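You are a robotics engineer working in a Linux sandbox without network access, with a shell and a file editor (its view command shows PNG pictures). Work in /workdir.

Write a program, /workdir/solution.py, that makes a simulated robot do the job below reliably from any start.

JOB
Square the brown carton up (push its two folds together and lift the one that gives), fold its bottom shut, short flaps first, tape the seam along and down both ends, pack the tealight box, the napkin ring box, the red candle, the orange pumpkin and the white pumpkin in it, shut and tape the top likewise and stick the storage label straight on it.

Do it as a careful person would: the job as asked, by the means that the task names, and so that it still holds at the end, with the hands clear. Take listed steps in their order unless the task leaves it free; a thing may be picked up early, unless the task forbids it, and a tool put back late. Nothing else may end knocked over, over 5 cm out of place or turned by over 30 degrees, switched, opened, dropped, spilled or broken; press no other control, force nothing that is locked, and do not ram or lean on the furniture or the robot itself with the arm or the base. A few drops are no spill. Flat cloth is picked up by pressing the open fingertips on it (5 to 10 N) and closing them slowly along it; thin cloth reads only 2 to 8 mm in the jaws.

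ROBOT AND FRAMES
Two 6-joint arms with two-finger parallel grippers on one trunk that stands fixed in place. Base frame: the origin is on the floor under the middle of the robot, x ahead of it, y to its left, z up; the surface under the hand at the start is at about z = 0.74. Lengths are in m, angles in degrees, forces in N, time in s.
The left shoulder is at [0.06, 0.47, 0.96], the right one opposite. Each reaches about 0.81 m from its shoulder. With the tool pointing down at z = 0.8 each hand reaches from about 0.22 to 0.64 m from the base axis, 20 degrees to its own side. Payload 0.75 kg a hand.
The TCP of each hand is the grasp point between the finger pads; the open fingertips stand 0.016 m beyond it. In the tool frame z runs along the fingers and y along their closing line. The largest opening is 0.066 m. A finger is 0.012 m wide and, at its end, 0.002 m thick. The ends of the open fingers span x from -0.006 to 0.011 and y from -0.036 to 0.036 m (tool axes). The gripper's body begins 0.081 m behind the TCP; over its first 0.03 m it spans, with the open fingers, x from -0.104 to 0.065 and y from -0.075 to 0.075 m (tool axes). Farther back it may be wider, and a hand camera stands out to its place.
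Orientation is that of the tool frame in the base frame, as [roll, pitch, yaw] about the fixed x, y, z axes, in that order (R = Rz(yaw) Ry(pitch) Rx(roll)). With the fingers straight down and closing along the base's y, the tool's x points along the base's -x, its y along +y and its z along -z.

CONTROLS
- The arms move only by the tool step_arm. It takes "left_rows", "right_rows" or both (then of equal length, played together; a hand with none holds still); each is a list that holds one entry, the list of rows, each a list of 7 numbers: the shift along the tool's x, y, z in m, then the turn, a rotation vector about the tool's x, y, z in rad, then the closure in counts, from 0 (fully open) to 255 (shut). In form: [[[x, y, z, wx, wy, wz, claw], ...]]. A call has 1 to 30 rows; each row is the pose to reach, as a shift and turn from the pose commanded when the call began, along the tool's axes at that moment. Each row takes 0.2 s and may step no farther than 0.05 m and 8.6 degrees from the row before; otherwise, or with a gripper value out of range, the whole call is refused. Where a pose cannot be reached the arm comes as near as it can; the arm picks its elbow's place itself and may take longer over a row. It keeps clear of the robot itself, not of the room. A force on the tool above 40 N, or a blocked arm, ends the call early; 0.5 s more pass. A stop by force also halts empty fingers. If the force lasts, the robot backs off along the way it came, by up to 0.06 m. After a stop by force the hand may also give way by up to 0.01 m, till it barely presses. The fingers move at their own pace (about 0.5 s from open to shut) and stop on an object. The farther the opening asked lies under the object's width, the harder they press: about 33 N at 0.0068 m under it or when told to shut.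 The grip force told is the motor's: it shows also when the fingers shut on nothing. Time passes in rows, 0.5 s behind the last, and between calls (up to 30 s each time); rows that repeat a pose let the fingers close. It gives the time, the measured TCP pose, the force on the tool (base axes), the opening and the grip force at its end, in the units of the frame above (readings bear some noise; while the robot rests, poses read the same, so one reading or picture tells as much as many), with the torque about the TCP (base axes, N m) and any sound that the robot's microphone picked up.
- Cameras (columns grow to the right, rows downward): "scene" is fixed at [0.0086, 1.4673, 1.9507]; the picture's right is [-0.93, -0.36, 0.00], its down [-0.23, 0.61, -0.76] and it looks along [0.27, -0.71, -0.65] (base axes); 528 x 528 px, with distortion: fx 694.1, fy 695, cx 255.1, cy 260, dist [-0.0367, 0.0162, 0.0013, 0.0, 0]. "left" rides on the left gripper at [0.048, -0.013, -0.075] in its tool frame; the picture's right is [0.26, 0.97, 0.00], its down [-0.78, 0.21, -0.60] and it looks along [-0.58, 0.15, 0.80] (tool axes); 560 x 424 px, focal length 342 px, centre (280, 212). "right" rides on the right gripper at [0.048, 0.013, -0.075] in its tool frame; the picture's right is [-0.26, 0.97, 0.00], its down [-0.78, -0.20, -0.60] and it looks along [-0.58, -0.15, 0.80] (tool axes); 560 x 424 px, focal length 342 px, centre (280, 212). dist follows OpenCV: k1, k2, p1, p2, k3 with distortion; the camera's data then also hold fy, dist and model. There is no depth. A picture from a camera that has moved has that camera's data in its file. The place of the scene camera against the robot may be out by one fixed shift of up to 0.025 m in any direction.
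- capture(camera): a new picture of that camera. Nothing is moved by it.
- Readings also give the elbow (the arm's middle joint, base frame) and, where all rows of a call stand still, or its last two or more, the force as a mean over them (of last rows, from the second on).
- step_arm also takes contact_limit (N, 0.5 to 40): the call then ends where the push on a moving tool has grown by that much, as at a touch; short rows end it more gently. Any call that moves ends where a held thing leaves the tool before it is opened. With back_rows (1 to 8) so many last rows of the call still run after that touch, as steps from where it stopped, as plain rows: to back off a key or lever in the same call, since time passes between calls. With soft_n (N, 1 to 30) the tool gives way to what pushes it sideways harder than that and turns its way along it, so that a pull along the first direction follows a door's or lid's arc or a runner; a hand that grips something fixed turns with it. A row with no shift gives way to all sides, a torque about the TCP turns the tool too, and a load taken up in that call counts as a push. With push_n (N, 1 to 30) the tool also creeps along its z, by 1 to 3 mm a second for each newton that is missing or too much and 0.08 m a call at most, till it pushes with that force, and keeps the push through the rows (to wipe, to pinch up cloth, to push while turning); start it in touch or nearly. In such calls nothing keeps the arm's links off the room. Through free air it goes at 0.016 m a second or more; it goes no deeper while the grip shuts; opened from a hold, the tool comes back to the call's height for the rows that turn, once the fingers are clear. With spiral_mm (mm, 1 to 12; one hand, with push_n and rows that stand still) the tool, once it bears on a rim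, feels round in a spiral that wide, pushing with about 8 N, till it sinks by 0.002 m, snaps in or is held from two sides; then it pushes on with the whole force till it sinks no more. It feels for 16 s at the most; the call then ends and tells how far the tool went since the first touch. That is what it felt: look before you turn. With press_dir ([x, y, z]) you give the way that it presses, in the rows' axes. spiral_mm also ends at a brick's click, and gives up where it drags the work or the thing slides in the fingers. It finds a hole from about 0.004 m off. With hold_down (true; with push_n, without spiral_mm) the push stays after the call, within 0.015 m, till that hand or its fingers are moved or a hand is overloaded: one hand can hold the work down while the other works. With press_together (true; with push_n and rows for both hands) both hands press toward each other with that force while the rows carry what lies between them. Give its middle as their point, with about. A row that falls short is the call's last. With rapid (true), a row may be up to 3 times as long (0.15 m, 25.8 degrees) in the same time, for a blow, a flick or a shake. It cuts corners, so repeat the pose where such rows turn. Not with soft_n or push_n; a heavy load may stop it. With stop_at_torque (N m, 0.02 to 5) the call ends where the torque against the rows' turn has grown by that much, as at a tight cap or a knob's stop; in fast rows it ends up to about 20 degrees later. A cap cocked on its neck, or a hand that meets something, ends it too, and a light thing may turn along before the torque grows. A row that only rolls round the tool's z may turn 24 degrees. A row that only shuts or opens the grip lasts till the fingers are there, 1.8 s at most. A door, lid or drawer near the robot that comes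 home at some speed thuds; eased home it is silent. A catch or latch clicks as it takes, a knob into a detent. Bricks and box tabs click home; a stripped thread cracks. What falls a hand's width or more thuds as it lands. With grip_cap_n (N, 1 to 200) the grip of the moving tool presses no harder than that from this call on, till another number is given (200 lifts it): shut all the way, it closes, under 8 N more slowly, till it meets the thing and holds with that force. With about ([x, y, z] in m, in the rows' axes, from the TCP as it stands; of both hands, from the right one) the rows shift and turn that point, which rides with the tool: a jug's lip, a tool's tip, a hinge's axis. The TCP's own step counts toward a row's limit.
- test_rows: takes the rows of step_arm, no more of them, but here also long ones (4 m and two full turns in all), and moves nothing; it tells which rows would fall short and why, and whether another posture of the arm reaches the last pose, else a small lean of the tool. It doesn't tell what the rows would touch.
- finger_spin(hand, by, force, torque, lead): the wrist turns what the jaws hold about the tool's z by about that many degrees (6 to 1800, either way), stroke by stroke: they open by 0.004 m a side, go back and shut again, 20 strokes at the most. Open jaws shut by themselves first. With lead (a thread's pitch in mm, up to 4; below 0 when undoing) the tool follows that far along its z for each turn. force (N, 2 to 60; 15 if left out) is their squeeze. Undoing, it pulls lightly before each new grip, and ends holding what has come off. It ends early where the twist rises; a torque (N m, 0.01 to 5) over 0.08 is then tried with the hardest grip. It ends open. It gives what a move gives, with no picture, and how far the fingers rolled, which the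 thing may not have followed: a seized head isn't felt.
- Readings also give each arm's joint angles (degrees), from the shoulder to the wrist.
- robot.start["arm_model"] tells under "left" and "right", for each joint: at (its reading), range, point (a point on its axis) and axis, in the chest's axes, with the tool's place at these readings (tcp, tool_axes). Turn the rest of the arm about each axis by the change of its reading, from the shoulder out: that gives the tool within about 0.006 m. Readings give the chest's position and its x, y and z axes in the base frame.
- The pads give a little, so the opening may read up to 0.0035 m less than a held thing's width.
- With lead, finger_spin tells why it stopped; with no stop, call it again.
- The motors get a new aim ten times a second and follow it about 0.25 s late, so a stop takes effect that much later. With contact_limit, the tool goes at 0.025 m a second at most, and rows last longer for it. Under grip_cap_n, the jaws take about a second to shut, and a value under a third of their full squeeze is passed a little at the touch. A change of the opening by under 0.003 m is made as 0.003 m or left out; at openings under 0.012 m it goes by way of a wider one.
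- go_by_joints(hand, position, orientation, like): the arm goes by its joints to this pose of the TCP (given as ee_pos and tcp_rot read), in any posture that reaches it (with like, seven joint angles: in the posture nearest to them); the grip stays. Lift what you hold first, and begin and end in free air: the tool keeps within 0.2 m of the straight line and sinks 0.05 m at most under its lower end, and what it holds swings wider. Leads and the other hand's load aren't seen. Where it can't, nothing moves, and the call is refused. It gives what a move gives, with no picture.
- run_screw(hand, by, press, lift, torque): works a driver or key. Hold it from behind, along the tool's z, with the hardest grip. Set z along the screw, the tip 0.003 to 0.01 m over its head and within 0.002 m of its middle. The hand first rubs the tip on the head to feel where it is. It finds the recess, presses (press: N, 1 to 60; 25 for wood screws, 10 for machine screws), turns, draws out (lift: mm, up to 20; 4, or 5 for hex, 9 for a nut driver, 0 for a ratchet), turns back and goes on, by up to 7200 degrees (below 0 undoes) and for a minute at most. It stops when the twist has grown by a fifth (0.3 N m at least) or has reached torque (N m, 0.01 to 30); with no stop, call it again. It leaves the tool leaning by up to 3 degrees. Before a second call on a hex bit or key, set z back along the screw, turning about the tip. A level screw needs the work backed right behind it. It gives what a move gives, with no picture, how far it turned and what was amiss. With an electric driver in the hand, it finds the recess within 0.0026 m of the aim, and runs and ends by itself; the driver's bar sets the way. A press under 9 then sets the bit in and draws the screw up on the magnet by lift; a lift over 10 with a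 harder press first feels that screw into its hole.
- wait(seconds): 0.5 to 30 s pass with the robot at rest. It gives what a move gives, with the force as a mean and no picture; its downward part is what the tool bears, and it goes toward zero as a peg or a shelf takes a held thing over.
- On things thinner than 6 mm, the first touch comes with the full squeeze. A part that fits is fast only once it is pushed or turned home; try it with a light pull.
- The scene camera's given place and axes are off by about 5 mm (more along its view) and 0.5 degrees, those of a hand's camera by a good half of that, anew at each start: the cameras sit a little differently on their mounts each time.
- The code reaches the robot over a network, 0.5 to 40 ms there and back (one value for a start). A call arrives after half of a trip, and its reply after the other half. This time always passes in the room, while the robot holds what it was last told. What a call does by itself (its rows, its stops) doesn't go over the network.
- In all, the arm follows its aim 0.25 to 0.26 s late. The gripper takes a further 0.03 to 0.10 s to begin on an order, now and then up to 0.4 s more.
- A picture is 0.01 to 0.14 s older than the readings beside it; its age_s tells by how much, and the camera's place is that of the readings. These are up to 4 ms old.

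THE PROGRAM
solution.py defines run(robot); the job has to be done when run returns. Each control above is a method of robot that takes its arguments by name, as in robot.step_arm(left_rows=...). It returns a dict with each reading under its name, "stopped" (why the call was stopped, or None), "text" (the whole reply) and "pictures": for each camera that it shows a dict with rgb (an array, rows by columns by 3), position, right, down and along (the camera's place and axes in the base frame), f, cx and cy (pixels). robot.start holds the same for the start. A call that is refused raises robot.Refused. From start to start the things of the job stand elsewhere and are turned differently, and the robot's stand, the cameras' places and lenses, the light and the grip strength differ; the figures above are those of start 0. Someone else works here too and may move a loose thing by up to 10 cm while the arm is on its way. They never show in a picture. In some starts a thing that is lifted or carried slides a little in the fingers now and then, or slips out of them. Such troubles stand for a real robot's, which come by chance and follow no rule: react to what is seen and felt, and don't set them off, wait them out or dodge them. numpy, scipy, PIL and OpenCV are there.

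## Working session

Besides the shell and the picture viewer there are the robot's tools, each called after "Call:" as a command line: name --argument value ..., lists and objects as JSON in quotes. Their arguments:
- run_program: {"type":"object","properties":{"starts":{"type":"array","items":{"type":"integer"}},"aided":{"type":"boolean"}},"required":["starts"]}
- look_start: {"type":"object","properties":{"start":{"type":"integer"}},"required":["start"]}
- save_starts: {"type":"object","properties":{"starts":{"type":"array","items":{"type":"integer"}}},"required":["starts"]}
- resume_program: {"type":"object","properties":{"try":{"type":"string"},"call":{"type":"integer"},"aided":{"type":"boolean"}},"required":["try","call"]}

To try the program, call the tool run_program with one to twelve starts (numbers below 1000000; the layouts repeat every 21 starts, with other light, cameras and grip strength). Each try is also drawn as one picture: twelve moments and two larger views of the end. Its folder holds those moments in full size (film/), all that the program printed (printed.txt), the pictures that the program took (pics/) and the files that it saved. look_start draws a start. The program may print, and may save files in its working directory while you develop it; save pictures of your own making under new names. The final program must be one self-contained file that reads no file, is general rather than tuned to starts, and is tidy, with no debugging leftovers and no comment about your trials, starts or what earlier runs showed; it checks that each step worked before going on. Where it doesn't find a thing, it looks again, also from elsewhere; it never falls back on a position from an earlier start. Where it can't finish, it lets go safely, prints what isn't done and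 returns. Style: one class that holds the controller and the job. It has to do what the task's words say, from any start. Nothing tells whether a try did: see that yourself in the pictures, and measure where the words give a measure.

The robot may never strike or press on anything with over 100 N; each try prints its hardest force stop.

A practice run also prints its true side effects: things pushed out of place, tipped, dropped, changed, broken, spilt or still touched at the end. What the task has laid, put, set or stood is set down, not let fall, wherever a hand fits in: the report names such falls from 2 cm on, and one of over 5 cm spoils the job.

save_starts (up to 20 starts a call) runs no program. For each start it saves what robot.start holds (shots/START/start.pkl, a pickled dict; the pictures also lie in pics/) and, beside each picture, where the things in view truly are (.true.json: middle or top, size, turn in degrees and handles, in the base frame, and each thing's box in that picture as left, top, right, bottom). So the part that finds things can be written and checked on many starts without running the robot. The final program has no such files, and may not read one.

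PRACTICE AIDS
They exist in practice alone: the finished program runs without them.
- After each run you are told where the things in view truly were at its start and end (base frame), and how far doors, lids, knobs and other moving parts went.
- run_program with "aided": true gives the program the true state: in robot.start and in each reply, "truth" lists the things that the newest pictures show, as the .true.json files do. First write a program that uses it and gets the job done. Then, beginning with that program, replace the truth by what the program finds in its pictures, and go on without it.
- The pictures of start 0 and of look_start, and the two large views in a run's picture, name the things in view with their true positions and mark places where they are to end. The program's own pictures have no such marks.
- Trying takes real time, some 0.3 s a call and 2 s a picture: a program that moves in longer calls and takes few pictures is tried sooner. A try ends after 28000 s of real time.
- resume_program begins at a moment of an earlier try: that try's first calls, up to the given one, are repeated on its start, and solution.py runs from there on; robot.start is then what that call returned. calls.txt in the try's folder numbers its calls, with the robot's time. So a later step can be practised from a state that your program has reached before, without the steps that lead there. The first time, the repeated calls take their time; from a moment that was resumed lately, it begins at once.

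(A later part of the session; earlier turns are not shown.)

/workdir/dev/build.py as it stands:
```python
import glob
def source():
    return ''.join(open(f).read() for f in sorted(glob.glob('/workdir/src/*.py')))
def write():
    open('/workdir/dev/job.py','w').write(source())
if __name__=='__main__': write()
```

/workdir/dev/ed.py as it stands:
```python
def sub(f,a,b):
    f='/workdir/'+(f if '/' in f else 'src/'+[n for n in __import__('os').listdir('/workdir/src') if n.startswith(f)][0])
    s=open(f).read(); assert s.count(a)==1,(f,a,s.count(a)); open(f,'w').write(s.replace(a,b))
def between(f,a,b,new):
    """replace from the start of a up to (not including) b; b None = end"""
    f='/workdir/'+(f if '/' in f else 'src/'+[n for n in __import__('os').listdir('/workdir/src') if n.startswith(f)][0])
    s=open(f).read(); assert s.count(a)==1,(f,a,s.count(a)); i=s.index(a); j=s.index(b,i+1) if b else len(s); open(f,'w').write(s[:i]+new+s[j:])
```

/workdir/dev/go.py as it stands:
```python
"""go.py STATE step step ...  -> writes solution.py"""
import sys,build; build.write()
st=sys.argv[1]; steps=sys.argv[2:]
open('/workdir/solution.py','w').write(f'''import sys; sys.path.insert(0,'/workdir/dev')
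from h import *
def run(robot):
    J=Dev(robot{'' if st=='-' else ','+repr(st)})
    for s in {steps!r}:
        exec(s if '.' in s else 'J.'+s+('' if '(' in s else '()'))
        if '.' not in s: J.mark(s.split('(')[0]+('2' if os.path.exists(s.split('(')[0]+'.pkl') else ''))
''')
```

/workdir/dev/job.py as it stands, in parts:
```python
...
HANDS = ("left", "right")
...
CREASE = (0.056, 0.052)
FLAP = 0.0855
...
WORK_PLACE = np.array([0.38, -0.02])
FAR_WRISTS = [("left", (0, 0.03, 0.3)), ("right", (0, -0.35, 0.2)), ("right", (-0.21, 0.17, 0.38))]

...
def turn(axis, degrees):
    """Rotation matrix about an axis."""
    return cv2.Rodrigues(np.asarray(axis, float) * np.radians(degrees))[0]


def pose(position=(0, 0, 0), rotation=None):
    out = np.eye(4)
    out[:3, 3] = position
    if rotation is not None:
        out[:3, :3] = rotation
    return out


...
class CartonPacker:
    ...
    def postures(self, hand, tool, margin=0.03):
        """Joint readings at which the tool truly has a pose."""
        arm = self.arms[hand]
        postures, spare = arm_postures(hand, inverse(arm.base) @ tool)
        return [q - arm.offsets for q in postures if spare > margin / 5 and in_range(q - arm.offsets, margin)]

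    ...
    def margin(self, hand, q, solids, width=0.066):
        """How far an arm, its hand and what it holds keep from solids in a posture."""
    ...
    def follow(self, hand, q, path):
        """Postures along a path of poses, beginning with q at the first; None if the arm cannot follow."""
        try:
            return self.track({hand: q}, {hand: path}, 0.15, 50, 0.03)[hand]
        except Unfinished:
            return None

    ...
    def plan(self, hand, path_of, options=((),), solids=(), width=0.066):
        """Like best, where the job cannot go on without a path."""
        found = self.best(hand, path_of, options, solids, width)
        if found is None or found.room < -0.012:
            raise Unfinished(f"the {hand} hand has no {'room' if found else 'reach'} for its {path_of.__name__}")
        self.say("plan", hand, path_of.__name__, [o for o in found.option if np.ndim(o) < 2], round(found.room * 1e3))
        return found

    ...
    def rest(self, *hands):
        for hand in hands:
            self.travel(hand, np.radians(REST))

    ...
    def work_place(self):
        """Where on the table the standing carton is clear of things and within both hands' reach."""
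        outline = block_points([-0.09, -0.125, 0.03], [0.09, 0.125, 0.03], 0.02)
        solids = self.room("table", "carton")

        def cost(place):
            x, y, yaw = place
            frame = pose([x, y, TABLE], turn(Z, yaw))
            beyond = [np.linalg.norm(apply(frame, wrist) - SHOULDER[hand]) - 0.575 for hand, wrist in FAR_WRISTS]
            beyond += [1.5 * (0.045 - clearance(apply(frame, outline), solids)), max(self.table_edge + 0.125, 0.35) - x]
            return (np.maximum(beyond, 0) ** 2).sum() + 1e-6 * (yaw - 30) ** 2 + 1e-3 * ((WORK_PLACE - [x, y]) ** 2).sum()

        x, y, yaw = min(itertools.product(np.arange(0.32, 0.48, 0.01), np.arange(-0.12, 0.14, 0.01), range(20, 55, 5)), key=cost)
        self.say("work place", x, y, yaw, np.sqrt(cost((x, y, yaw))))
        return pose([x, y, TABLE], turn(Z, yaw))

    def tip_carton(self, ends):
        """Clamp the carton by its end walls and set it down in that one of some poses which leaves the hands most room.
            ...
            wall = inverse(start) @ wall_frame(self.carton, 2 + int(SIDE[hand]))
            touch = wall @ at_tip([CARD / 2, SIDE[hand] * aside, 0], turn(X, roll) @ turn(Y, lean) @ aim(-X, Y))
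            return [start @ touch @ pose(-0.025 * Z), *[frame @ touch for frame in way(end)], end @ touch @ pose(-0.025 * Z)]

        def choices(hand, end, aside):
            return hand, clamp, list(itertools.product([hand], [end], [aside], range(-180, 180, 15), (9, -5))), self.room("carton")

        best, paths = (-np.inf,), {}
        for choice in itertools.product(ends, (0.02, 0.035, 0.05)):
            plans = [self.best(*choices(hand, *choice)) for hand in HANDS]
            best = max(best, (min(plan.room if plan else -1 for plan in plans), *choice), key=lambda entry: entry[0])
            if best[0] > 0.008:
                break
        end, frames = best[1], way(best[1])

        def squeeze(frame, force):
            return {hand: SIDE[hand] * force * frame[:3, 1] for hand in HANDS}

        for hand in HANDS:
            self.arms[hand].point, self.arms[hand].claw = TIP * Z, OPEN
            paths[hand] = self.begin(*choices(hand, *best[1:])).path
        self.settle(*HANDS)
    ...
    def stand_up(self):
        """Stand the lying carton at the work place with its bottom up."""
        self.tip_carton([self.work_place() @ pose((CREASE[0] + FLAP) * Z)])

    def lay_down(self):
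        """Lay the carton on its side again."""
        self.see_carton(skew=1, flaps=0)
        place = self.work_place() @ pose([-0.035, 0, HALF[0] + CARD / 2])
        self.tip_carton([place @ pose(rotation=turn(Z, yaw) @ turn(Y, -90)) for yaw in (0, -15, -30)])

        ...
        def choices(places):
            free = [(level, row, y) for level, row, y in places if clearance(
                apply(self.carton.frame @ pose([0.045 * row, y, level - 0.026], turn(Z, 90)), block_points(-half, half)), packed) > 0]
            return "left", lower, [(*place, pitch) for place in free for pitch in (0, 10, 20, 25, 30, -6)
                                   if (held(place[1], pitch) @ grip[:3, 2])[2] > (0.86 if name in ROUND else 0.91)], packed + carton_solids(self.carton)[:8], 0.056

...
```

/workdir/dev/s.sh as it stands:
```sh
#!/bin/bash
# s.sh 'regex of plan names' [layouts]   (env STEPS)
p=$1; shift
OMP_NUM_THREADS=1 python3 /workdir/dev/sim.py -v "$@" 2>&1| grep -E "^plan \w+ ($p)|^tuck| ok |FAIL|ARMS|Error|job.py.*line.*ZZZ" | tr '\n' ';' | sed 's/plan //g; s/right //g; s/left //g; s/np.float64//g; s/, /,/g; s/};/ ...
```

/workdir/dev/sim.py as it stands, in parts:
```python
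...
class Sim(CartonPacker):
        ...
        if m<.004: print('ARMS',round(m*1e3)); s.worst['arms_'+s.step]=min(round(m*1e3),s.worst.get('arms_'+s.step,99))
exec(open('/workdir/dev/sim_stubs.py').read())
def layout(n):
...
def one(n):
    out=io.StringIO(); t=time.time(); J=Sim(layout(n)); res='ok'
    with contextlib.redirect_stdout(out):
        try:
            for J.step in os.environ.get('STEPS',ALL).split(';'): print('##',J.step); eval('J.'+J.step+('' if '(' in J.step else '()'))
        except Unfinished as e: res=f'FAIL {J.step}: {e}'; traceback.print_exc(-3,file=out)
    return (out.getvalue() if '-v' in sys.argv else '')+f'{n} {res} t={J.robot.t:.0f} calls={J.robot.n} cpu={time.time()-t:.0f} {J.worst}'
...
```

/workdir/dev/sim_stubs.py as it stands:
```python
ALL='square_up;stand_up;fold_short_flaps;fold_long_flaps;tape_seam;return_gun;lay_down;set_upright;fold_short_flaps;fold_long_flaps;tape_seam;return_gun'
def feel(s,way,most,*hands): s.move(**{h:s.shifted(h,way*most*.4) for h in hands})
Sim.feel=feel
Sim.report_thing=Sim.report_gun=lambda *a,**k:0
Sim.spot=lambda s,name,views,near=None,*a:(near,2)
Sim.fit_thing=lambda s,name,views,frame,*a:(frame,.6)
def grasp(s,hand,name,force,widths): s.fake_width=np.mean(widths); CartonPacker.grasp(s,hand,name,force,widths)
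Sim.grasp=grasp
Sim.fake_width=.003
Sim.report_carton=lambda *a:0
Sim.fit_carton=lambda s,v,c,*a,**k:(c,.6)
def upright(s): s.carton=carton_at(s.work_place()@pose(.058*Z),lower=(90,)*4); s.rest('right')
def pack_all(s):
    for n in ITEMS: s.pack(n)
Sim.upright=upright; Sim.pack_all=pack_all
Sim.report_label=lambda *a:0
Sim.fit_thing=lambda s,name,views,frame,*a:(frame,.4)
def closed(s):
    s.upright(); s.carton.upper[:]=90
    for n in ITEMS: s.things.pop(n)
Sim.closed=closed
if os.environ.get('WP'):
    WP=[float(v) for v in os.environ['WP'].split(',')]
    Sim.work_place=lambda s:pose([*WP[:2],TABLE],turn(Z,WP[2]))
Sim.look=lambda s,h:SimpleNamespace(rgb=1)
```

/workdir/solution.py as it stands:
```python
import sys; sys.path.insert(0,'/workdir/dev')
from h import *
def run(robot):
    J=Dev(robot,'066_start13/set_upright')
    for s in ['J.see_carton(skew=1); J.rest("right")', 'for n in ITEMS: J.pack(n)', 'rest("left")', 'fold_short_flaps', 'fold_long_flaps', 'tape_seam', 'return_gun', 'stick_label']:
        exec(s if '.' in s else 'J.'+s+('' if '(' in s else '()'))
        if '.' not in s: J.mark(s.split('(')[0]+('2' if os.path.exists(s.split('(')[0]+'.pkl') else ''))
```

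```bash
cd /workdir && cat > /tmp/e.py <<'E'
import sys; sys.path.insert(0,'dev')
from ed import *
sub('00','("right", (-0.21, 0.17, 0.38))','("right", (-0.2, 0.29, 0.3))')
sub('40','max(self.table_edge + 0.125, 0.35) - x]','max(self.table_edge + 0.125, 0.35) - x]')
sub('40','1e-6 * (yaw - 30) ** 2','1e-6 * (yaw - 35) ** 2')
sub('40','range(20, 55, 5))','range(23, 50, 3))')
sub('dev/sim_stubs.py',"ALL='square_up;","ALL='clear_way;square_up;")
sub('dev/sim_stubs.py',"set_upright;fold_short_flaps;fold_long_flaps;tape_seam;return_gun'","set_upright;rest(\"right\");pack_all;fold_short_flaps;fold_long_flaps;tape_seam;return_gun;stick_label'")
E
python /tmp/e.py; cd dev; python build.py; time ./s.sh 'roll|wedge' | sed 's/\(\.[0-9]\)[0-9][0-9] /\1 /g'
```

```text
5 FAIL stand_up: the hand has no room for its clamp t=71 calls=37 cpu=5 {'wp': '0.39,-0.03,38'}
wedge [0] 50;roll [-40,60] 50;tuck 88.5 52.43 88.5 20 10.953;wedge [0] 50;roll [-40,55] 15;tuck 88.4 55.2 88.4 64 10.964;0 ok t=905 calls=462 cpu=34 {'wp': '0.40,-0.02,35','clamp': -3,'lower': -1,'lay': -6}
2 FAIL stand_up: the hand has no room for its clamp t=72 calls=37 cpu=4 {'wp': '0.41,-0.03,38'}
wedge [0] 50;roll [-40,60] 50;tuck 90.6 49.7 90.6 20 10.92;wedge [0] 50;roll [-40,55] 15;tuck 90.6 53.0 90.6 60 10.96;4 ok t=895 calls=463 cpu=35 {'wp': '0.38,-0.03,35','lower': -1,'lay': -4}
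wedge [0] 50;roll [-40,60] 50;tuck 89.6 49.7 89.6 20 10.92;wedge [0] 50;roll [-40,55] 15;tuck 89.5 53.0 89.5 60 10.96;7 ok t=923 calls=474 cpu=37 {'wp': '0.39,-0.03,35','lower': -1,'lay': -4}
wedge [0] 50;roll [-40,60] 50;tuck 94.0 43.35 94.0 20 10.92;wedge [0] 50;roll [-40,55] 15;tuck 94.2 47.7 94.2 20 10.92;8 ok t=928 calls=475 cpu=43 {'slide': -1,'wp': '0.35,-0.06,35','lower': -1,'lay': -4}
wedge [0] 50;roll [-40,60] 50;tuck 89.6 49.7 89.6 20 10.92;wedge [0] 50;roll [-40,55] 15;tuck 89.5 53.0 89.5 60 10.96;9 ok t=919 calls=473 cpu=36 {'wp': '0.39,-0.03,35','lower': -1,'lay': -4}
wedge [0] 50;roll [-40,60] 50;tuck 90.6 49.7 90.6 20 10.92;wedge [0] 50;roll [-40,55] 15;tuck 90.6 53.0 90.6 60 10.96;13 ok t=904 calls=465 cpu=36 {'wp': '0.38,-0.03,35','lower': -1,'lay': -4}
wedge [0] 50;roll [-40,60] 50;tuck 95.8 55.5 42.6 64 11.017;wedge [0] 50;roll [-40,55] 15;tuck 95.6 57.7 42.5 64 11.017;16 ok t=936 calls=469 cpu=55 {'wp': '0.34,0.04,44','clamp': -9,'lower': 2,'lay': -6}
wedge [0] 50;roll [-40,60] 50;tuck 92.04 49.1 92.04 20 10.92;wedge [0] 50;roll [-40,55] 15;tuck 92.0 52.52 92.0 60 10.96;18 ok t=908 calls=462 cpu=35 {'wp': '0.36,-0.05,32','lower': -1,'lay': -4}
wedge [0] 50;roll [-40,60] 50;tuck 89.6 49.7 89.6 20 10.92;wedge [0] 50;roll [-40,55] 15;tuck 89.5 53.0 89.5 60 10.96;20 ok t=901 calls=462 cpu=35 {'wp': '0.39,-0.03,35','lower': -1,'lay': -4}
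real	3m14.554s
user	5m53.601s
sys	0m0.167s
```

```bash
cd /workdir/dev && cat > /tmp/a.py <<'E'
import sys,os; sys.path.insert(0,'/workdir/dev')
from sim import *
B=Sim.best
def best(s,hand,path_of,options,solids,*a):
    r=B(s,hand,path_of,options,solids,*a)
    if path_of.__name__=='clamp' and hand=='right' and options[0][2]==.02 and not getattr(s,'done',0):
        s.done=1
        for o in options:
            p=path_of(*o)
            for q in s.postures(hand,p[0]):
                c=s.follow(hand,q,p)
                if c:
                    m=[s.margin(hand,x,solids) for x in c]; i=np.argmin(m)
                    who=[k for k,so in enumerate(solids) if s.margin(hand,c[i],[so])<=m[i]+1e-6]
                    print(o[2:],round(min(m)*1e3),i,len(c),who[:3],np.degrees(c[0][3:]).round(),np.degrees(c[-1][3:]).round(),file=sys.stderr)
    return r
Sim.best=best
os.environ['STEPS']='square_up;stand_up'
print(one(int(sys.argv[1])))
E
python -W ignore /tmp/a.py 5;  WP=.39,-.03,32 python -W ignore /tmp/a.py 5
```

```text
5 FAIL stand_up: the right hand has no room for its clamp t=71 calls=37 cpu=6 {'wp': '0.39,-0.03,38'}
5 ok t=88 calls=47 cpu=6 {}(0.02, -165, 9) -13 0 20 [13] [-81. -90. -76.] [-105. -103.   50.]
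(0.02, -150, 9) -21 0 20 [13] [-81. -93. -91.] [-104. -101.   32.]
(0.02, -135, 9) -20 0 20 [13] [ -81.  -95. -106.] [-102. -100.   15.]
(0.02, -120, 9) -34 0 20 [0] [ -82.  -97. -120.] [-101.  -99.   -1.]
(0.02, -105, 9) -41 0 20 [0] [97. 98. 47.] [ 81. 100. 163.]
(0.02, -105, 9) -41 0 20 [0] [ -83.  -98. -133.] [ -99. -100.  -17.]
(0.02, -90, 9) -38 0 20 [0] [ 95. 100.  34.] [ 83. 100. 147.]
(0.02, -90, 9) -38 0 20 [0] [ -85. -100. -146.] [ -97. -100.  -33.]
(0.02, -75, 9) -41 0 20 [0] [ 93. 101.  20.] [ 85. 102. 133.]
(0.02, -75, 9) -41 0 20 [0] [ -87. -101. -160.] [ -95. -102.  -47.]
(0.02, -60, 9) -34 0 20 [0] [ 92. 101.   7.] [ 87. 104. 119.]
(0.02, 30, -5) -20 0 20 [13] [ 95.  92. -88.] [ 79. 105.  34.]
(0.02, 45, -5) -15 0 20 [13] [  95.   94. -103.] [ 79. 104.  18.]
(0.02, 60, -5) -12 0 20 [13] [  94.   95. -117.] [ 80. 104.   2.]
(0.02, 75, -5) -13 0 20 [13] [  94.   96. -132.] [ 81. 104. -13.]
(0.02, 90, -5) -17 0 20 [13] [  93.   97. -146.] [ 83. 104. -28.]
(0.02, -180, 9) 6 0 20 [13] [-82. -88. -61.] [-105.  -99.   59.]
(0.02, -165, 9) -13 0 20 [13] [-81. -90. -76.] [-104.  -97.   42.]
(0.02, -150, 9) -21 0 20 [13] [-81. -93. -91.] [-103.  -95.   25.]
(0.02, -135, 9) -20 0 20 [13] [ -81.  -95. -106.] [-101.  -94.    8.]
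(0.02, -120, 9) -34 0 20 [0] [ -82.  -97. -120.] [-99. -94.  -8.]
(0.02, -105, 9) -41 0 20 [0] [97. 98. 47.] [ 83.  95. 155.]
(0.02, -105, 9) -41 0 20 [0] [ -83.  -98. -133.] [-97. -95. -25.]
(0.02, -90, 9) -38 0 20 [0] [ 95. 100.  34.] [ 85.  96. 140.]
(0.02, -90, 9) -38 0 20 [0] [ -85. -100. -146.] [-95. -96. -40.]
(0.02, -75, 9) -41 0 20 [0] [ 93. 101.  20.] [ 87.  97. 125.]
(0.02, -75, 9) -41 0 20 [0] [ -87. -101. -160.] [-93. -97. -55.]
(0.02, -75, -5) -5 1 20 [0] [88. 88. 21.] [ 80. 107. 137.]
(0.02, -60, 9) -34 0 20 [0] [ 92. 101.   7.] [ 88.  99. 110.]
(0.02, -60, 9) -34 0 20 [0] [ -88. -101. -173.] [-92. -99. -70.]
(0.02, -60, -5) -1 1 20 [0] [89. 88.  5.] [ 79. 106. 122.]
(0.02, -45, 9) -18 0 20 [0] [ 90. 101.  -6.] [ 89. 102.  96.]
(0.02, -45, -5) 6 1 20 [13] [ 91.  88. -11.] [ 78. 105. 106.]
(0.02, -30, 9) 2 0 20 [13] [ 88. 101. -20.] [ 89. 104.  83.]
(0.02, -30, -5) 3 0 20 [13] [ 92.  88. -27.] [ 78. 104.  90.]
(0.02, -15, 9) -3 19 20 [0] [ 86. 100. -34.] [ 89. 106.  70.]
(0.02, -15, -5) 6 0 20 [13] [ 93.  89. -42.] [ 77. 102.  74.]
(0.02, 0, -5) 6 0 20 [13] [ 94.  90. -58.] [ 78. 101.  58.]
(0.02, 15, -5) -9 0 20 [13] [ 95.  91. -73.] [ 78. 100.  42.]
(0.02, 30, -5) -20 0 20 [13] [ 95.  92. -88.] [79. 99. 26.]
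(0.02, 45, -5) -15 0 20 [13] [  95.   94. -103.] [80. 98. 10.]
(0.02, 60, -5) -12 0 20 [13] [  94.   95. -117.] [81. 98. -6.]
(0.02, 75, -5) -13 0 20 [13] [  94.   96. -132.] [ 82.  98. -22.]
(0.02, 75, -5) -13 0 20 [13] [-86. -96.  48.] [-98. -98. 158.]
(0.02, 90, -5) -17 0 20 [13] [  93.   97. -146.] [ 83.  99. -37.]
(0.02, 90, -5) -17 0 20 [13] [-87. -97.  34.] [-97. -99. 143.]
(0.02, 105, -5) -18 0 20 [13] [  92.   97. -160.] [ 84. 100. -52.]
(0.02, 105, -5) -18 0 20 [13] [-88. -97.  20.] [ -96. -100.  128.]
(0.02, 120, -5) -8 0 20 [13] [-89. -97.   6.] [ -95. -101.  113.]
(0.02, 135, -5) -4 0 20 [13] [-90. -97.  -8.] [ -95. -102.   99.]
(0.02, 165, 9) 8 0 20 [13] [-84. -86. -45.] [-106. -101.   75.]
```

```bash
cd /workdir && cat > /tmp/e.py <<'E'
import sys; sys.path.insert(0,'dev')
from ed import *
sub('40','''        for choice in itertools.product(ends, (0.02, 0.035, 0.05)):
            plans = [self.best(*choices(hand, *choice)) for hand in HANDS]
            best = max(best, (min(plan.room if plan else -1 for plan in plans), *choice), key=lambda entry: entry[0])
            if best[0] > 0.008:
                break
''','''        for rank, choice in enumerate(itertools.product(ends, (0.02, 0.035, 0.05))):
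            if best[0] < 0.006 - rank / 2000:
                plans = [self.best(*choices(hand, *choice)) for hand in HANDS]
                best = max(best, (min(plan.room if plan else -1 for plan in plans) - rank / 2000, *choice), key=lambda entry: entry[0])
''')
sub('40','''self.tip_carton([self.work_place() @ pose((CREASE[0] + FLAP) * Z)])''','''place = self.work_place()
        self.tip_carton([place @ pose((CREASE[0] + FLAP) * Z, turn(Z, yaw)) for yaw in (0, -3, -6, -9)])''')
E
python /tmp/e.py; cd dev; python build.py; time ./s.sh 'roll|clamp' 5 2 0 16 | sed 's/\(\.[0-9]\)[0-9][0-9] /\1 /g'
```

```text
clamp ['left',0.02,-150,9] 22;clamp ['right',0.02,-180,9] 6;roll [-40,60] 50;tuck 89.6 49.7 89.6 20 10.92;clamp ['left',0.035,-75,9] 6;clamp ['right',0.035,30,-5] 35;roll [-40,55] 15;tuck 90.3 49.7 90.3 20 10.92;5 ok t=924 calls=472 cpu=43 {'wp': '0.39,-0.03,38','lower': -1,'lay': -6}
clamp ['left',0.02,-180,9] 35;clamp ['right',0.02,-165,9] 19;roll [-40,60] 50;tuck 87.5 49.8 87.5 20 10.92;clamp ['left',0.02,-150,9] 19;clamp ['right',0.02,-165,9] 23;roll [-40,55] 15;tuck 88.1 49.8 88.1 20 10.92;2 ok t=939 calls=480 cpu=42 {'wp': '0.41,-0.03,38','lower': -1,'lay': -6}
clamp ['left',0.02,-180,9] 22;clamp ['right',0.02,-180,9] 16;roll [-40,60] 50;tuck 88.5 52.43 88.5 20 10.953;clamp ['left',0.035,-180,9] 42;clamp ['right',0.035,-135,9] -3;roll [-40,55] 15;tuck 88.4 55.2 88.4 64 10.964;0 ok t=905 calls=462 cpu=35 {'wp': '0.40,-0.02,35','clamp': -3,'lower': -1,'lay': -6}
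clamp ['left',0.02,-180,9] 7;clamp ['right',0.02,-180,9] 19;roll [-40,55] 50;tuck 94.5 59.0 42.0 64 11.017;clamp ['left',0.035,-150,9] 10;clamp ['right',0.035,-135,9] -1;roll [-40,55] 15;tuck 95.6 57.7 42.5 64 11.017;16 ok t=924 calls=469 cpu=49 {'wp': '0.34,0.04,44','clamp': -1,'lower': 2,'lay': -6}
real	1m32.668s
user	2m48.762s
sys	0m0.189s
```

```bash
cd /workdir/dev && python go.py 070_start13/fold_long_flaps tape_seam return_gun stick_label
```

```text
(no output)
```

Call:
resume_program --try "070_start13" --call 523 --aided true

```text
start 13: the program ran to its end; ended at 1161 s after 170 calls; force stops 0; side effects: none; picture: runs/071_start13/film.png
truly, at the start (base frame, m): brown carton middle [0.391, 0.14, 0.742], turned -94.0 degrees; tealight box middle [0.391, 0.502, 0.758], turned -53.0 degrees; brown carton inside top [0.342, 0.143, 0.828], turned -94.0 degrees; napkin ring box middle [0.628, 0.128, 0.76], turned 115.0 degrees; red candle middle [0.603, 0.229, 0.761], turned -4.0 degrees; orange pumpkin middle [0.509, 0.358, 0.762], turned 2.0 degrees; white pumpkin middle [0.293, 0.501, 0.762], turned -118.0 degrees; storage label middle [0.649, -0.373, 0.815], turned -125.0 degrees; brown carton back wall middle [0.379, -0.03, 0.752], turned to 178.0 degrees (shut 90.0, open 0.0); brown carton back bottom flap middle [0.281, -0.023, 0.752], turned to 0.0 degrees (shut 90.0, open 0.0); brown carton back top flap middle [0.478, -0.037, 0.752], turned to 0.0 degrees (shut 90.0, open 0.0); brown carton front bottom flap middle [0.293, 0.147, 0.742], turned to 0.0 degrees (shut 90.0, open 0.0); brown carton left wall middle [0.394, 0.175, 0.749], turned to 2.0 degrees (shut 90.0, open 0.0); brown carton left bottom flap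 middle [0.299, 0.181, 0.749], turned to 0.0 degrees (shut 90.0, open 0.0); brown carton front top flap middle [0.49, 0.133, 0.742], turned to 0.0 degrees (shut 90.0, open 0.0); brown carton left top flap middle [0.488, 0.168, 0.749], turned to 0.0 degrees (shut 90.0, open 0.0)
truly, at the end (base frame, m): brown carton middle [0.446, 0.034, 0.797], turned -60.0 degrees; storage label middle [0.411, 0.006, 0.855], turned 29.0 degrees; brown carton front top flap middle [0.408, 0.012, 0.853], turned to 90.3 degrees (shut 90.0, open 0.0); brown carton left top flap middle [0.334, 0.056, 0.849], turned to 90.0 degrees (shut 90.0, open 0.0); brown carton back top flap middle [0.336, -0.037, 0.853], turned to 90.2 degrees (shut 90.0, open 0.0); brown carton left wall middle [0.311, 0.092, 0.797], turned to 87.8 degrees (shut 90.0, open 0.0); brown carton back wall middle [0.299, -0.059, 0.797], turned to 92.2 degrees (shut 90.0, open 0.0); brown carton right wall middle [0.434, -0.118, 0.797], turned to 87.8 degrees (shut 90.0, open 0.0); red tape gun middle [0.42, -0.352, 0.769], turned 28.0 degrees; label feeder middle [0.67, -0.388, 0.777], turned -125.0 degrees
truly, parts that move: brown carton back wall turns from 90 (shut) to 0 (open) degrees: 178 at the start, 92.2 to 178 on the way, 92.2 at the end; brown carton back bottom flap turns from 90 (shut) to 0 (open) degrees: 0 at the start, 0 to 0 on the way, 0 at the end; brown carton back top flap turns from 90 (shut) to 0 (open) degrees: 0 at the start, -0.1 to 90.3 on the way, 90.2 at the end; brown carton front bottom flap turns from 90 (shut) to 0 (open) degrees: 0 at the start, 0 to 90.2 on the way, 90 at the end; brown carton left wall turns from 90 (shut) to 0 (open) degrees: 2 at the start, 2 to 87.8 on the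 way, 87.8 at the end; brown carton left bottom flap turns from 90 (shut) to 0 (open) degrees: 0 at the start, 0 to 89.9 on the way, 89.7 at the end; brown carton front top flap turns from 90 (shut) to 0 (open) degrees: 0 at the start, -0.6 to 90.3 on the way, 90.3 at the end; brown carton left top flap turns from 90 (shut) to 0 (open) degrees: 0 at the start, -2.3 to 130.4 on the way, 90 at the end
resumed 523 893.6 893.4
[625] !! step_arm None ['heard: snap, rip']
[626] !! step_arm None ['heard: snap']
```

```bash
cd /workdir; tail -22 runs/071_start13/log.txt | cut -c1-200; ls runs/071_start13/v | tail -20
```

```text
[626 1032s]  [  5 119  19] true [  5 143   0] sw [-1 -9] w23.8 F8 q2 -0.8 snap
[627 1034s]  [ -3 178  22] true [ -9 204   7] sw [-2 -9] w23.8 F10 q2 -1.4 snap
[629 1039s] tuck 91.1716 63.0119 0.0 72 11.0632
[632 1055s]  [-465 -499  204] true [-454 -507  173] sw [-2 -8] w23.8 F8 q2 -1.8 snap
[633 1056s] MARK tape_seam
[633 1056s] plan right lay [25, 0] 10
[642 1079s] MARK return_gun
[648 1086s] carton q0.47 err [-0.  1.  1.] y-0.4 skew 2.3 [90. 90. 90. 90.]
[648 1086s]  btf=90.2 ftf=90.3 ltf=90.0 rtf=90.0 rw=87.8 C(448 31 797 y-60 t90)
[651 1090s] see label m0.48 q0.24 [ 1. -3. -1.] y-21
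[654 1094s] see label m0.82 q0.70 [-0.  2.  0.] y1
[654 1094s] plan right peel [0, 35] 3
[657 1100s] see label m0.00 q0.76 [-4.  6.  4.] y1
[661 1106s] grasp label 0.0014 33.2
[664 1110s] label left behind q0.18 [ 1. -3.  1.] tilt 47 y-2
[664 1110s] plan right lay [-0.044] -3
[668 1120s] label in hand q0.42 [-4. -2. -3.] tilt 34 y-1 fit [ 0. -5.  0.] [ 0.1 -0.   0.7]
[668 1120s] plan left bear [0.09] 50
[672 1129s] label laid q0.00 [  2. -42.  13.] tilt 1 y-1
[677 1138s] label left q0.00 [ -5. -43.  -1.] tilt 0 y-1
[692 1160s] label stuck q0.87 [ -1. -42.  -1.] tilt 0 y-1 fit [  1. -44.   1.] [ 0.   0.  -0.6]
[693 1161s] MARK stick_label
0648_fit.jpg
0648_left.jpg
0648_left.pkl
0651_right.jpg
0651_right.pkl
0654_right.jpg
0654_right.pkl
0657_right.jpg
0657_right.pkl
0663_right.jpg
0663_right.pkl
0664_scene.jpg
0668_fit.jpg
0668_left.jpg
0668_left.pkl
0672_scene.jpg
0677_scene.jpg
0692_fit.jpg
0692_left.jpg
0692_left.pkl
```

View /workdir/runs/071_start13/film.png

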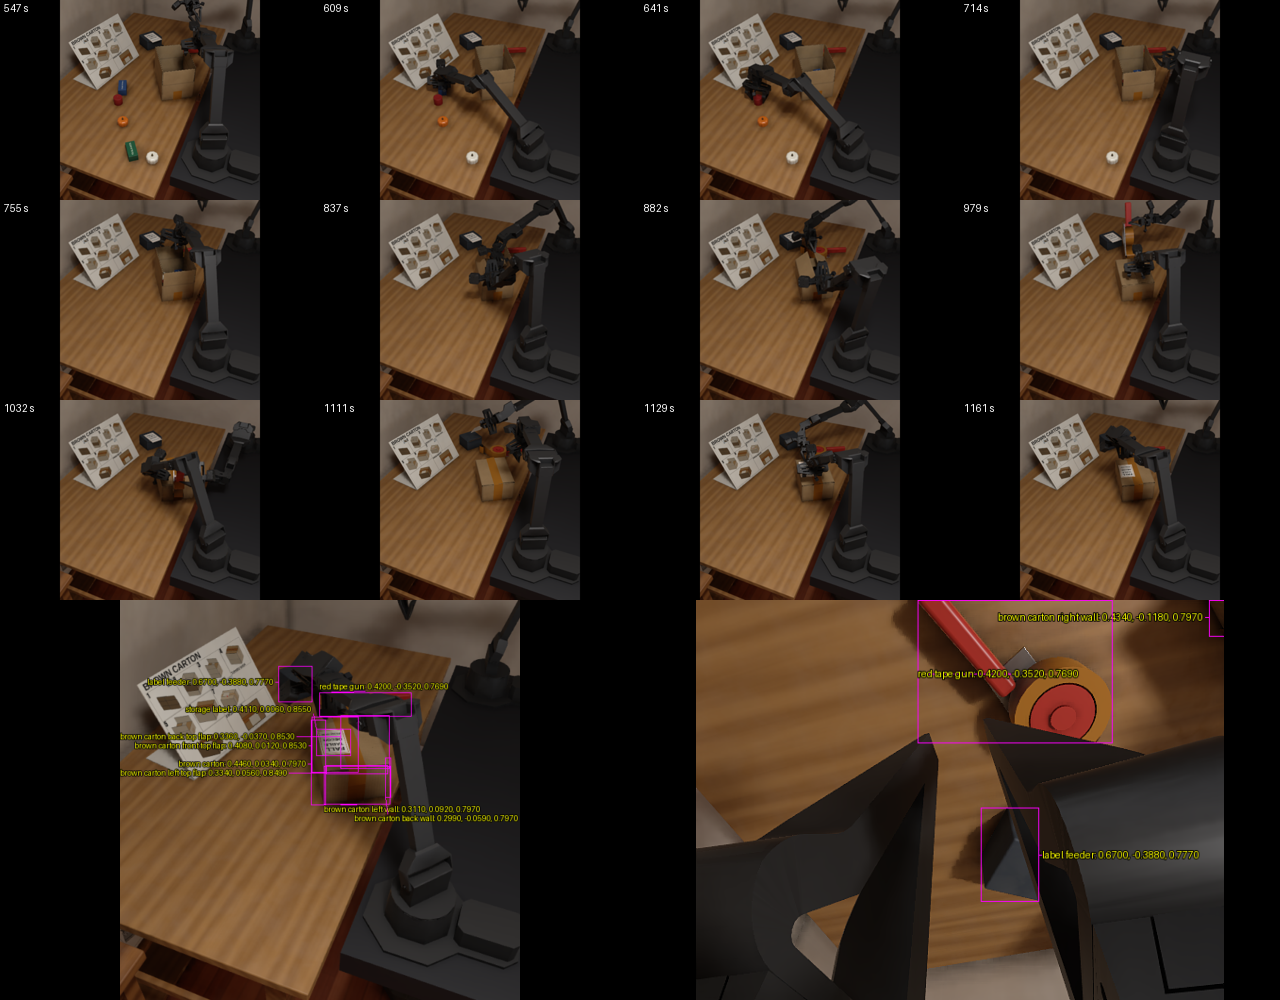

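```bash
cd /workdir/runs/071_start13/v && python /workdir/dev/mont.py -c3 -s0.75 0648_left.jpg 0692_fit.jpg 0668_fit.jpg 0651_right.jpg 0657_right.jpg 0663_right.jpg; cat /workdir/dev/mont.py | head -5; cat /workdir/src/30_see.py; sed -n '/^# Colours against/,/^REST_HEIGHT/p' /workdir/src/10_ctrl.py | head -18
```

```text
#!/usr/bin/env python3
"""mont.py [-c cols] [-s scale] [-g gamma] files... -> /tmp/a.png"""
import sys, argparse
from PIL import Image, ImageDraw
ap=argparse.ArgumentParser(); ap.add_argument('-c',type=int,default=3); ap.add_argument('-s',type=float,default=1); ap.add_argument('-g',type=float,default=0.7); ap.add_argument('-o',default='/tmp/a.png'); ap.add_argument('-b',default=None); ap.add_argument('f',nargs='+')

    # ---------------------------------------------------------------- finding things

    @staticmethod
    def top_view(views, frame, half, step, layer=None):
        """What the views show on a frame's xy plane, averaged: rows along y, columns along x.

        It is their log colour, or else a layer, such as how much each pixel is of a kind of colour.
        """
        xs, ys = np.meshgrid(np.arange(-half[0], half[0] + step / 2, step), np.arange(-half[1], half[1] + step / 2, step))
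        points = apply(frame, np.stack([xs, ys, np.zeros_like(xs)], -1))
        total, weights = 0, 1e-9
        for view in views:
            pixels, depth = project(view, points)
            pixels = np.clip(pixels, -9, 2000).astype(np.float32)
            inside = np.minimum(cv2.distanceTransform(np.pad(view.clear, 1).astype(np.uint8), cv2.DIST_L2, 3), 30)
            rays = points - view.frame[:3, 3]
            sharpness = np.abs(rays @ frame[:3, 2]) / np.linalg.norm(rays, axis=-1) ** 2
            weight = (cv2.remap(inside[1:-1, 1:-1], pixels, None, cv2.INTER_LINEAR) * (depth > 0) * sharpness ** 4)[..., None]
            values = (layer(view) if layer else np.log(view.rgb + 6.0)).astype(np.float32)
            total = total + weight * np.atleast_3d(cv2.remap(values, pixels, None, cv2.INTER_LINEAR, borderMode=cv2.BORDER_REPLICATE))
            weights = weights + weight
        return (total / weights).astype(np.float32), points

    def balance_colours(self, views):
        """Note how each camera renders the table, against which all colours are judged."""
        for hand, arm in self.arms.items():
            above = self.top_view([view for view in views if view.hand == hand], pose([0.5, 0, TABLE]), (0.2, 0.5), 0.004)[0]
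            arm.wood = np.median(above[above[..., 0] > 1], axis=0)

    def tint(self, view, *colours):
        """How surely each pixel has one of these colours."""
        if view.tints is None:
            red, green, blue = np.moveaxis(np.log(cv2.GaussianBlur(view.rgb + 6.0, (0, 0), 0.7)) - self.arms[view.hand].wood, -1, 0)
            fits = {}
            for name, samples in COLOURS.items():
                distance = [(red - green - r) ** 2 + (blue - green - b) ** 2 + (green - np.clip(green, dark, light)) ** 2
                            for r, b, dark, light in samples]
                fits[name] = np.exp(-np.min(distance, axis=0) / 0.015) + 1e-30
            total = sum(fits.values())
            view.tints = {name: (fit / total).astype(np.float32) for name, fit in fits.items()}
        return sum(view.tints[colour] for colour in colours)

    def spot(self, name, views, near=None, within=0):
        """Roughly where a thing lies: where the view from above best matches its coloured parts."""
        parts = SHAPES[name]
        level = TABLE + REST_HEIGHT[name]
        frame, half = (pose([0.52, 0, level]), (0.4, 0.68)) if near is None else (pose([*near[:2, 3], level]), (within + 0.2,) * 2)
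        step, size = 0.003, int(max(np.abs(points).max() for _, points in parts) / 0.003) + 16
        layers = {}
        for colours in {colours for colours, _ in parts}:
            layers[colours], places = self.top_view(views, frame, half, step, lambda view: self.tint(view, *colours))
        allowed = places[..., 0] > self.table_edge - 0.03
        for other, place in self.things.items():
            if other != name:
                middle = apply(place, SHAPES[other][-1][1].mean(0))
                allowed &= np.linalg.norm((places - middle)[..., :2], axis=-1) > (0.03 if other in ITEMS else 0.08)
        if name in ITEMS:
            allowed &= np.linalg.norm(places - SHOULDER["left"], axis=-1) < 0.86
        if near is not None:
            allowed &= np.linalg.norm(places - frame[:3, 3], axis=-1) < within
        best = (-np.inf, None)
        for yaw in [0] if name in ROUND else range(-90, 90, 5):
            score = 0
            for colours, layer in layers.items():
                shape = np.zeros((2 * size + 1,) * 2, np.float32)
                for points in [points for wanted, points in parts if wanted == colours]:
                    outline = (points @ turn(Z, -yaw))[:, :2] / step + size
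                    cv2.fillConvexPoly(shape, cv2.convexHull(np.round(outline).astype(np.int32)), 1)
                rim = cv2.dilate(shape, np.ones((17, 17))) - cv2.dilate(shape, np.ones((3, 3)))
                score = score + cv2.filter2D(layer, -1, shape / shape.sum() - (1 + (colours == ("white",))) * rim / rim.sum())
            score = np.where(allowed, score, -1)
            if score.max() > best[0]:
                best = (score.max(), pose(places[np.unravel_index(score.argmax(), score.shape)], turn(Z, yaw)))
        return best[1], best[0]

    def edge_profiles(self, view, pixels, normals, colours):
        """How clearly an edge crosses each of the short lines that run through pixels along their normals."""
        lines = (pixels[:, None] + np.arange(-SEARCH, SEARCH + 1)[:, None] * normals[:, None]).astype(np.float32)

        def read(layer, aside=0):
            shift = (aside * normals[:, None, ::-1] * [1, -1]).astype(np.float32)
            return cv2.remap(layer.astype(np.float32), lines + shift, None, cv2.INTER_LINEAR)

        picture = np.log(cv2.GaussianBlur(view.rgb + 15.0, (0, 0), 0.8))
        slopes = np.array([np.gradient(read(picture, aside), axis=1) for aside in (-4, -2, 0, 2, 4)])
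        slope = np.linalg.norm(slopes.mean(0), axis=-1)
        strength = np.tanh(np.maximum(slope - np.linalg.norm(slopes.std(0), axis=-1) - 0.006, 0) / 0.04)
        strength *= slope >= ndimage.maximum_filter1d(slope, 3)
        if colours:
            tint = read(self.tint(view, *colours))
            strength *= 0.3 + 0.7 * np.clip(np.roll(tint, 3, axis=1) - np.roll(tint, -3, axis=1), 0, 1)
        return strength, read(cv2.erode(np.pad(view.clear[1:-1, 1:-1], 1).astype(np.uint8), np.ones((9, 9)))) > 0.99

    def fit_edges(self, views, vertices, outlines, spread):
        """Values, expected within their spread of zero, that lay a model's edges on the edges in the views.

        vertices(values) gives the model's points, outlines(view, values) its edges in a view.
        Also tells what share of the edges was found.
        """
        free = np.diag(spread)[np.array(spread) > 0]
        x = np.zeros(len(free))
        for scale in (1.0, 0.5, 0.2):
            moved = np.array([vertices((x + step) @ free) for step in np.vstack([0 * x, 0.01 * np.eye(len(x))])])
            found = []
            for view in views:
                for lines, shares, colours in outlines(view, x @ free):
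                    start, way = moved[:, lines[:, 0]], moved[:, lines[:, 1]] - moved[:, lines[:, 0]]
                    pixels, depth = project(view, start + shares * way)
                    ahead = project(view, start[0] + (shares + 0.01) * way[0])[0]
                    normals = unit((ahead - pixels[0])[:, ::-1] * [1, -1] + 1e-9)
                    inside = (depth[0] > 0.05) & (np.abs(pixels[0] - view.centre) < view.centre).all(1)
                    if inside.any():
                        found.append((((pixels[1:] - pixels[0]) * normals).sum(-1).T[inside] / 0.01,
                                      *self.edge_profiles(view, pixels[0, inside], normals[inside], colours)))
            if not found:
                return x @ free, 0.0
            slopes, strength, clear = map(np.vstack, zip(*found))
            rows, mean, scatter = np.arange(len(slopes)), 0 * x, np.eye(len(x)) * scale ** 2
            for blur in np.geomspace(1 + 5 * scale, 1.2, 9):
                reach = np.arange(-int(2.5 * blur), int(2.5 * blur) + 1)
                nearby = np.max([np.roll(strength, k, axis=1) * np.exp(-0.5 * (k / blur) ** 2) for k in reach], axis=0)
                nearby = np.where(clear, nearby, 0.3)
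                nearby[:, [0, -1]] = 0
                trials = self.dice.multivariate_normal(mean, scatter, 700)
                at = np.clip(np.round(trials @ slopes.T).astype(int) + SEARCH, 0, 2 * SEARCH)
                best = np.argsort(((x + trials) ** 2).sum(1) * 0.002 - nearby[rows, at].mean(1))[:30]
                mean, scatter = trials[best].mean(0), 1.3 * np.cov(trials[best].T) + 0.05 * scatter
            x = x + mean
        seen = clear[rows, at[best[0]]]
        return x @ free, nearby[rows, at[best[0]]][seen].sum() / (seen.sum() + 5)

    def fit_thing(self, name, views, frame, spread=(0.006, 0.006, 0.0015, 0, 0, 0.08)):
        """Shift and turn a thing's frame till its outline fits the views; also tell how well it does."""
        def placed(values):
            return frame @ small_motion(values[:3], values[3:] * (name not in ROUND))

        def vertices(values):
            return apply(placed(values), np.vstack([points for _, points in SHAPES[name]]))

        def outlines(view, values):
            first, points = 0, vertices(values)
            for colours, part in SHAPES[name]:
                pixels = project(view, points[first:first + len(part)])[0].astype(np.float32)
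                ring = first + cv2.convexHull(pixels, returnPoints=False)[:, 0]
                first += len(part)
                yield *along_lines(points, np.column_stack([ring, np.roll(ring, -1)]), 0.004), colours

        values, quality = self.fit_edges(views, vertices, outlines, spread)
        return placed(values), quality

    def fit_carton(self, views, carton, shift=0.012, yaw=4, skew=3, flaps=5):
        """Adjust a state of the carton to the views, by about these amounts; also tell how well it fits."""
        def changed(values):
            frame = pose(carton.frame[:3, 3] + values[:3], turn(Z, values[3]) @ carton.frame[:3, :3])
            return carton_at(frame, carton.skew + values[4], carton.upper + values[5:], carton.lower)

        def vertices(values):
            return np.vstack([apply(frame, corners(-half, half)) for frame, half in carton_solids(changed(values))])

        def outlines(view, values):
            points = vertices(values)
            lines, shares = along_lines(points, np.vstack([BLOCK_EDGES + k for k in range(0, len(points), 8)]), 0.012)
            spots = points[lines[:, 0]] * (1 - shares) + points[lines[:, 1]] * shares
            shown = ~hidden(view.frame[:3, 3], spots, carton_solids(changed(values)))
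            yield lines[shown], shares[shown], None

        values, quality = self.fit_edges(views, vertices, outlines, [shift, shift, 0.002, yaw, skew, *np.ones(4) * flaps])
        return changed(values), quality

    def find_table_edge(self, views):
        """The x at which the table begins."""
        wood, places = self.top_view(views, pose([0.28, 0, TABLE]), (0.14, 0.55), 0.003, lambda view: self.tint(view, "wood"))
        share = wood[..., 0].mean(0)
        return places[0, np.cumsum(share - 0.55).argmin(), 0]

    def spot_flat_carton(self, views):
        """Roughly the frame of the flat carton's lower long wall, by its outline and the slots between its flaps."""
        picture, places = self.top_view(views, pose([0.45, 0.0, TABLE + 0.012]), (0.38, 0.56), 0.002)
        picture = cv2.GaussianBlur(picture, (0, 0), 0.8)
        slopes = np.stack([cv2.Sobel(picture, -1, 1, 0), cv2.Sobel(picture, -1, 0, 1)], -1)
        xs, ys = np.meshgrid(*[np.arange(-0.29, 0.291, 0.002)] * 2)
        best = (-np.inf, None)
        for yaw in range(-40, 41):
            axes = turn(Z, yaw)[:2, :2]
            x, y = np.moveaxis(np.stack([xs, ys], -1) @ axes, -1, 0)
            x, y = np.abs(x), y - 0.085
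            ends = (np.abs(x - 0.14) < 0.004) & (np.abs(y + 0.085) < 0.205)
            folds = (x < 0.14) & ((np.abs(np.abs(y + 0.085) - 0.205) < 0.004) | (np.abs(y + 0.05) < 0.006) & (x > 0.055))
            score = sum(cv2.filter2D(np.tanh(np.linalg.norm(slopes @ axis, axis=-1) / 0.4), -1, lines.astype(float))
                        for axis, lines in zip(axes.T, (ends, folds)))
            if score.max() > best[0]:
                place = places[np.unravel_index(score.argmax(), score.shape)]
                best = (score.max(), pose([*place[:2], TABLE], turn(Z, yaw)) @ pose([0, 0.085, 0]))
        return best[1]
# Colours against the table's, in logs: red over green, blue over green, and green from darkest to lightest.
COLOURS = {"wood": [(0.02, -0.04, -1.2, 0.4), (-0.07, 0.1, -1.2, 0.5), (0.1, -0.13, -1.2, -0.1), (0.18, -0.13, -1.5, -0.4),
                    (-0.15, 0.17, 0.0, 0.5), (-0.12, 0.27, 0.1, 0.6)],
           "other": [(0.2, 0.2, -1.0, 0.1), (-0.28, 0.43, -3.0, -0.4), (-0.05, 0.28, -3.0, -1.0)],
           "green": [(-0.95, 0.08, -0.6, 0.3), (-0.7, 0.15, -1.2, 0.5), (-0.5, 0.0, -1.8, -0.3)],
           "blue": [(-0.62, 0.86, -1.2, 0.3), (-0.48, 0.7, -0.5, 0.5), (-0.36, 0.7, -1.8, -0.7)],
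           "red": [(0.95, 0.25, -2.0, -0.3), (0.7, 0.15, -2.0, -0.9), (0.5, 0.39, -1.5, 0.0)],
           "orange": [(0.45, -0.55, -1.3, 0.4), (0.16, -0.52, -0.8, 0.4), (0.3, -0.27, -0.4, 0.6), (0.18, 0.0, 0.1, 0.7)],
           "white": [(-0.31, 0.42, -0.1, 2.0), (-0.24, 0.34, 0.55, 2.0)]}

# The loose things, each as convex parts with their colours, and how high its frame lies above the table.
GUN, LABEL = "tape gun", "label"
PUMPKIN = lathe([(0.016, -0.019), (0.0245, -0.011), (0.027, 0.0), (0.0245, 0.011), (0.016, 0.019)])
SHAPES = {"tealight box": [(("green",), corners((-0.041, -0.021, -0.018), (0.041, 0.021, 0.018)))],
          "napkin ring box": [(("blue",), corners((-0.045, -0.0225, -0.02), (0.045, 0.0225, 0.02)))],
          "red candle": [(("red",), lathe([(0.024, -0.019), (0.024, 0.019)]))],
          "orange pumpkin": [(("orange",), PUMPKIN)],
          "white pumpkin": [(("white",), PUMPKIN)],
```

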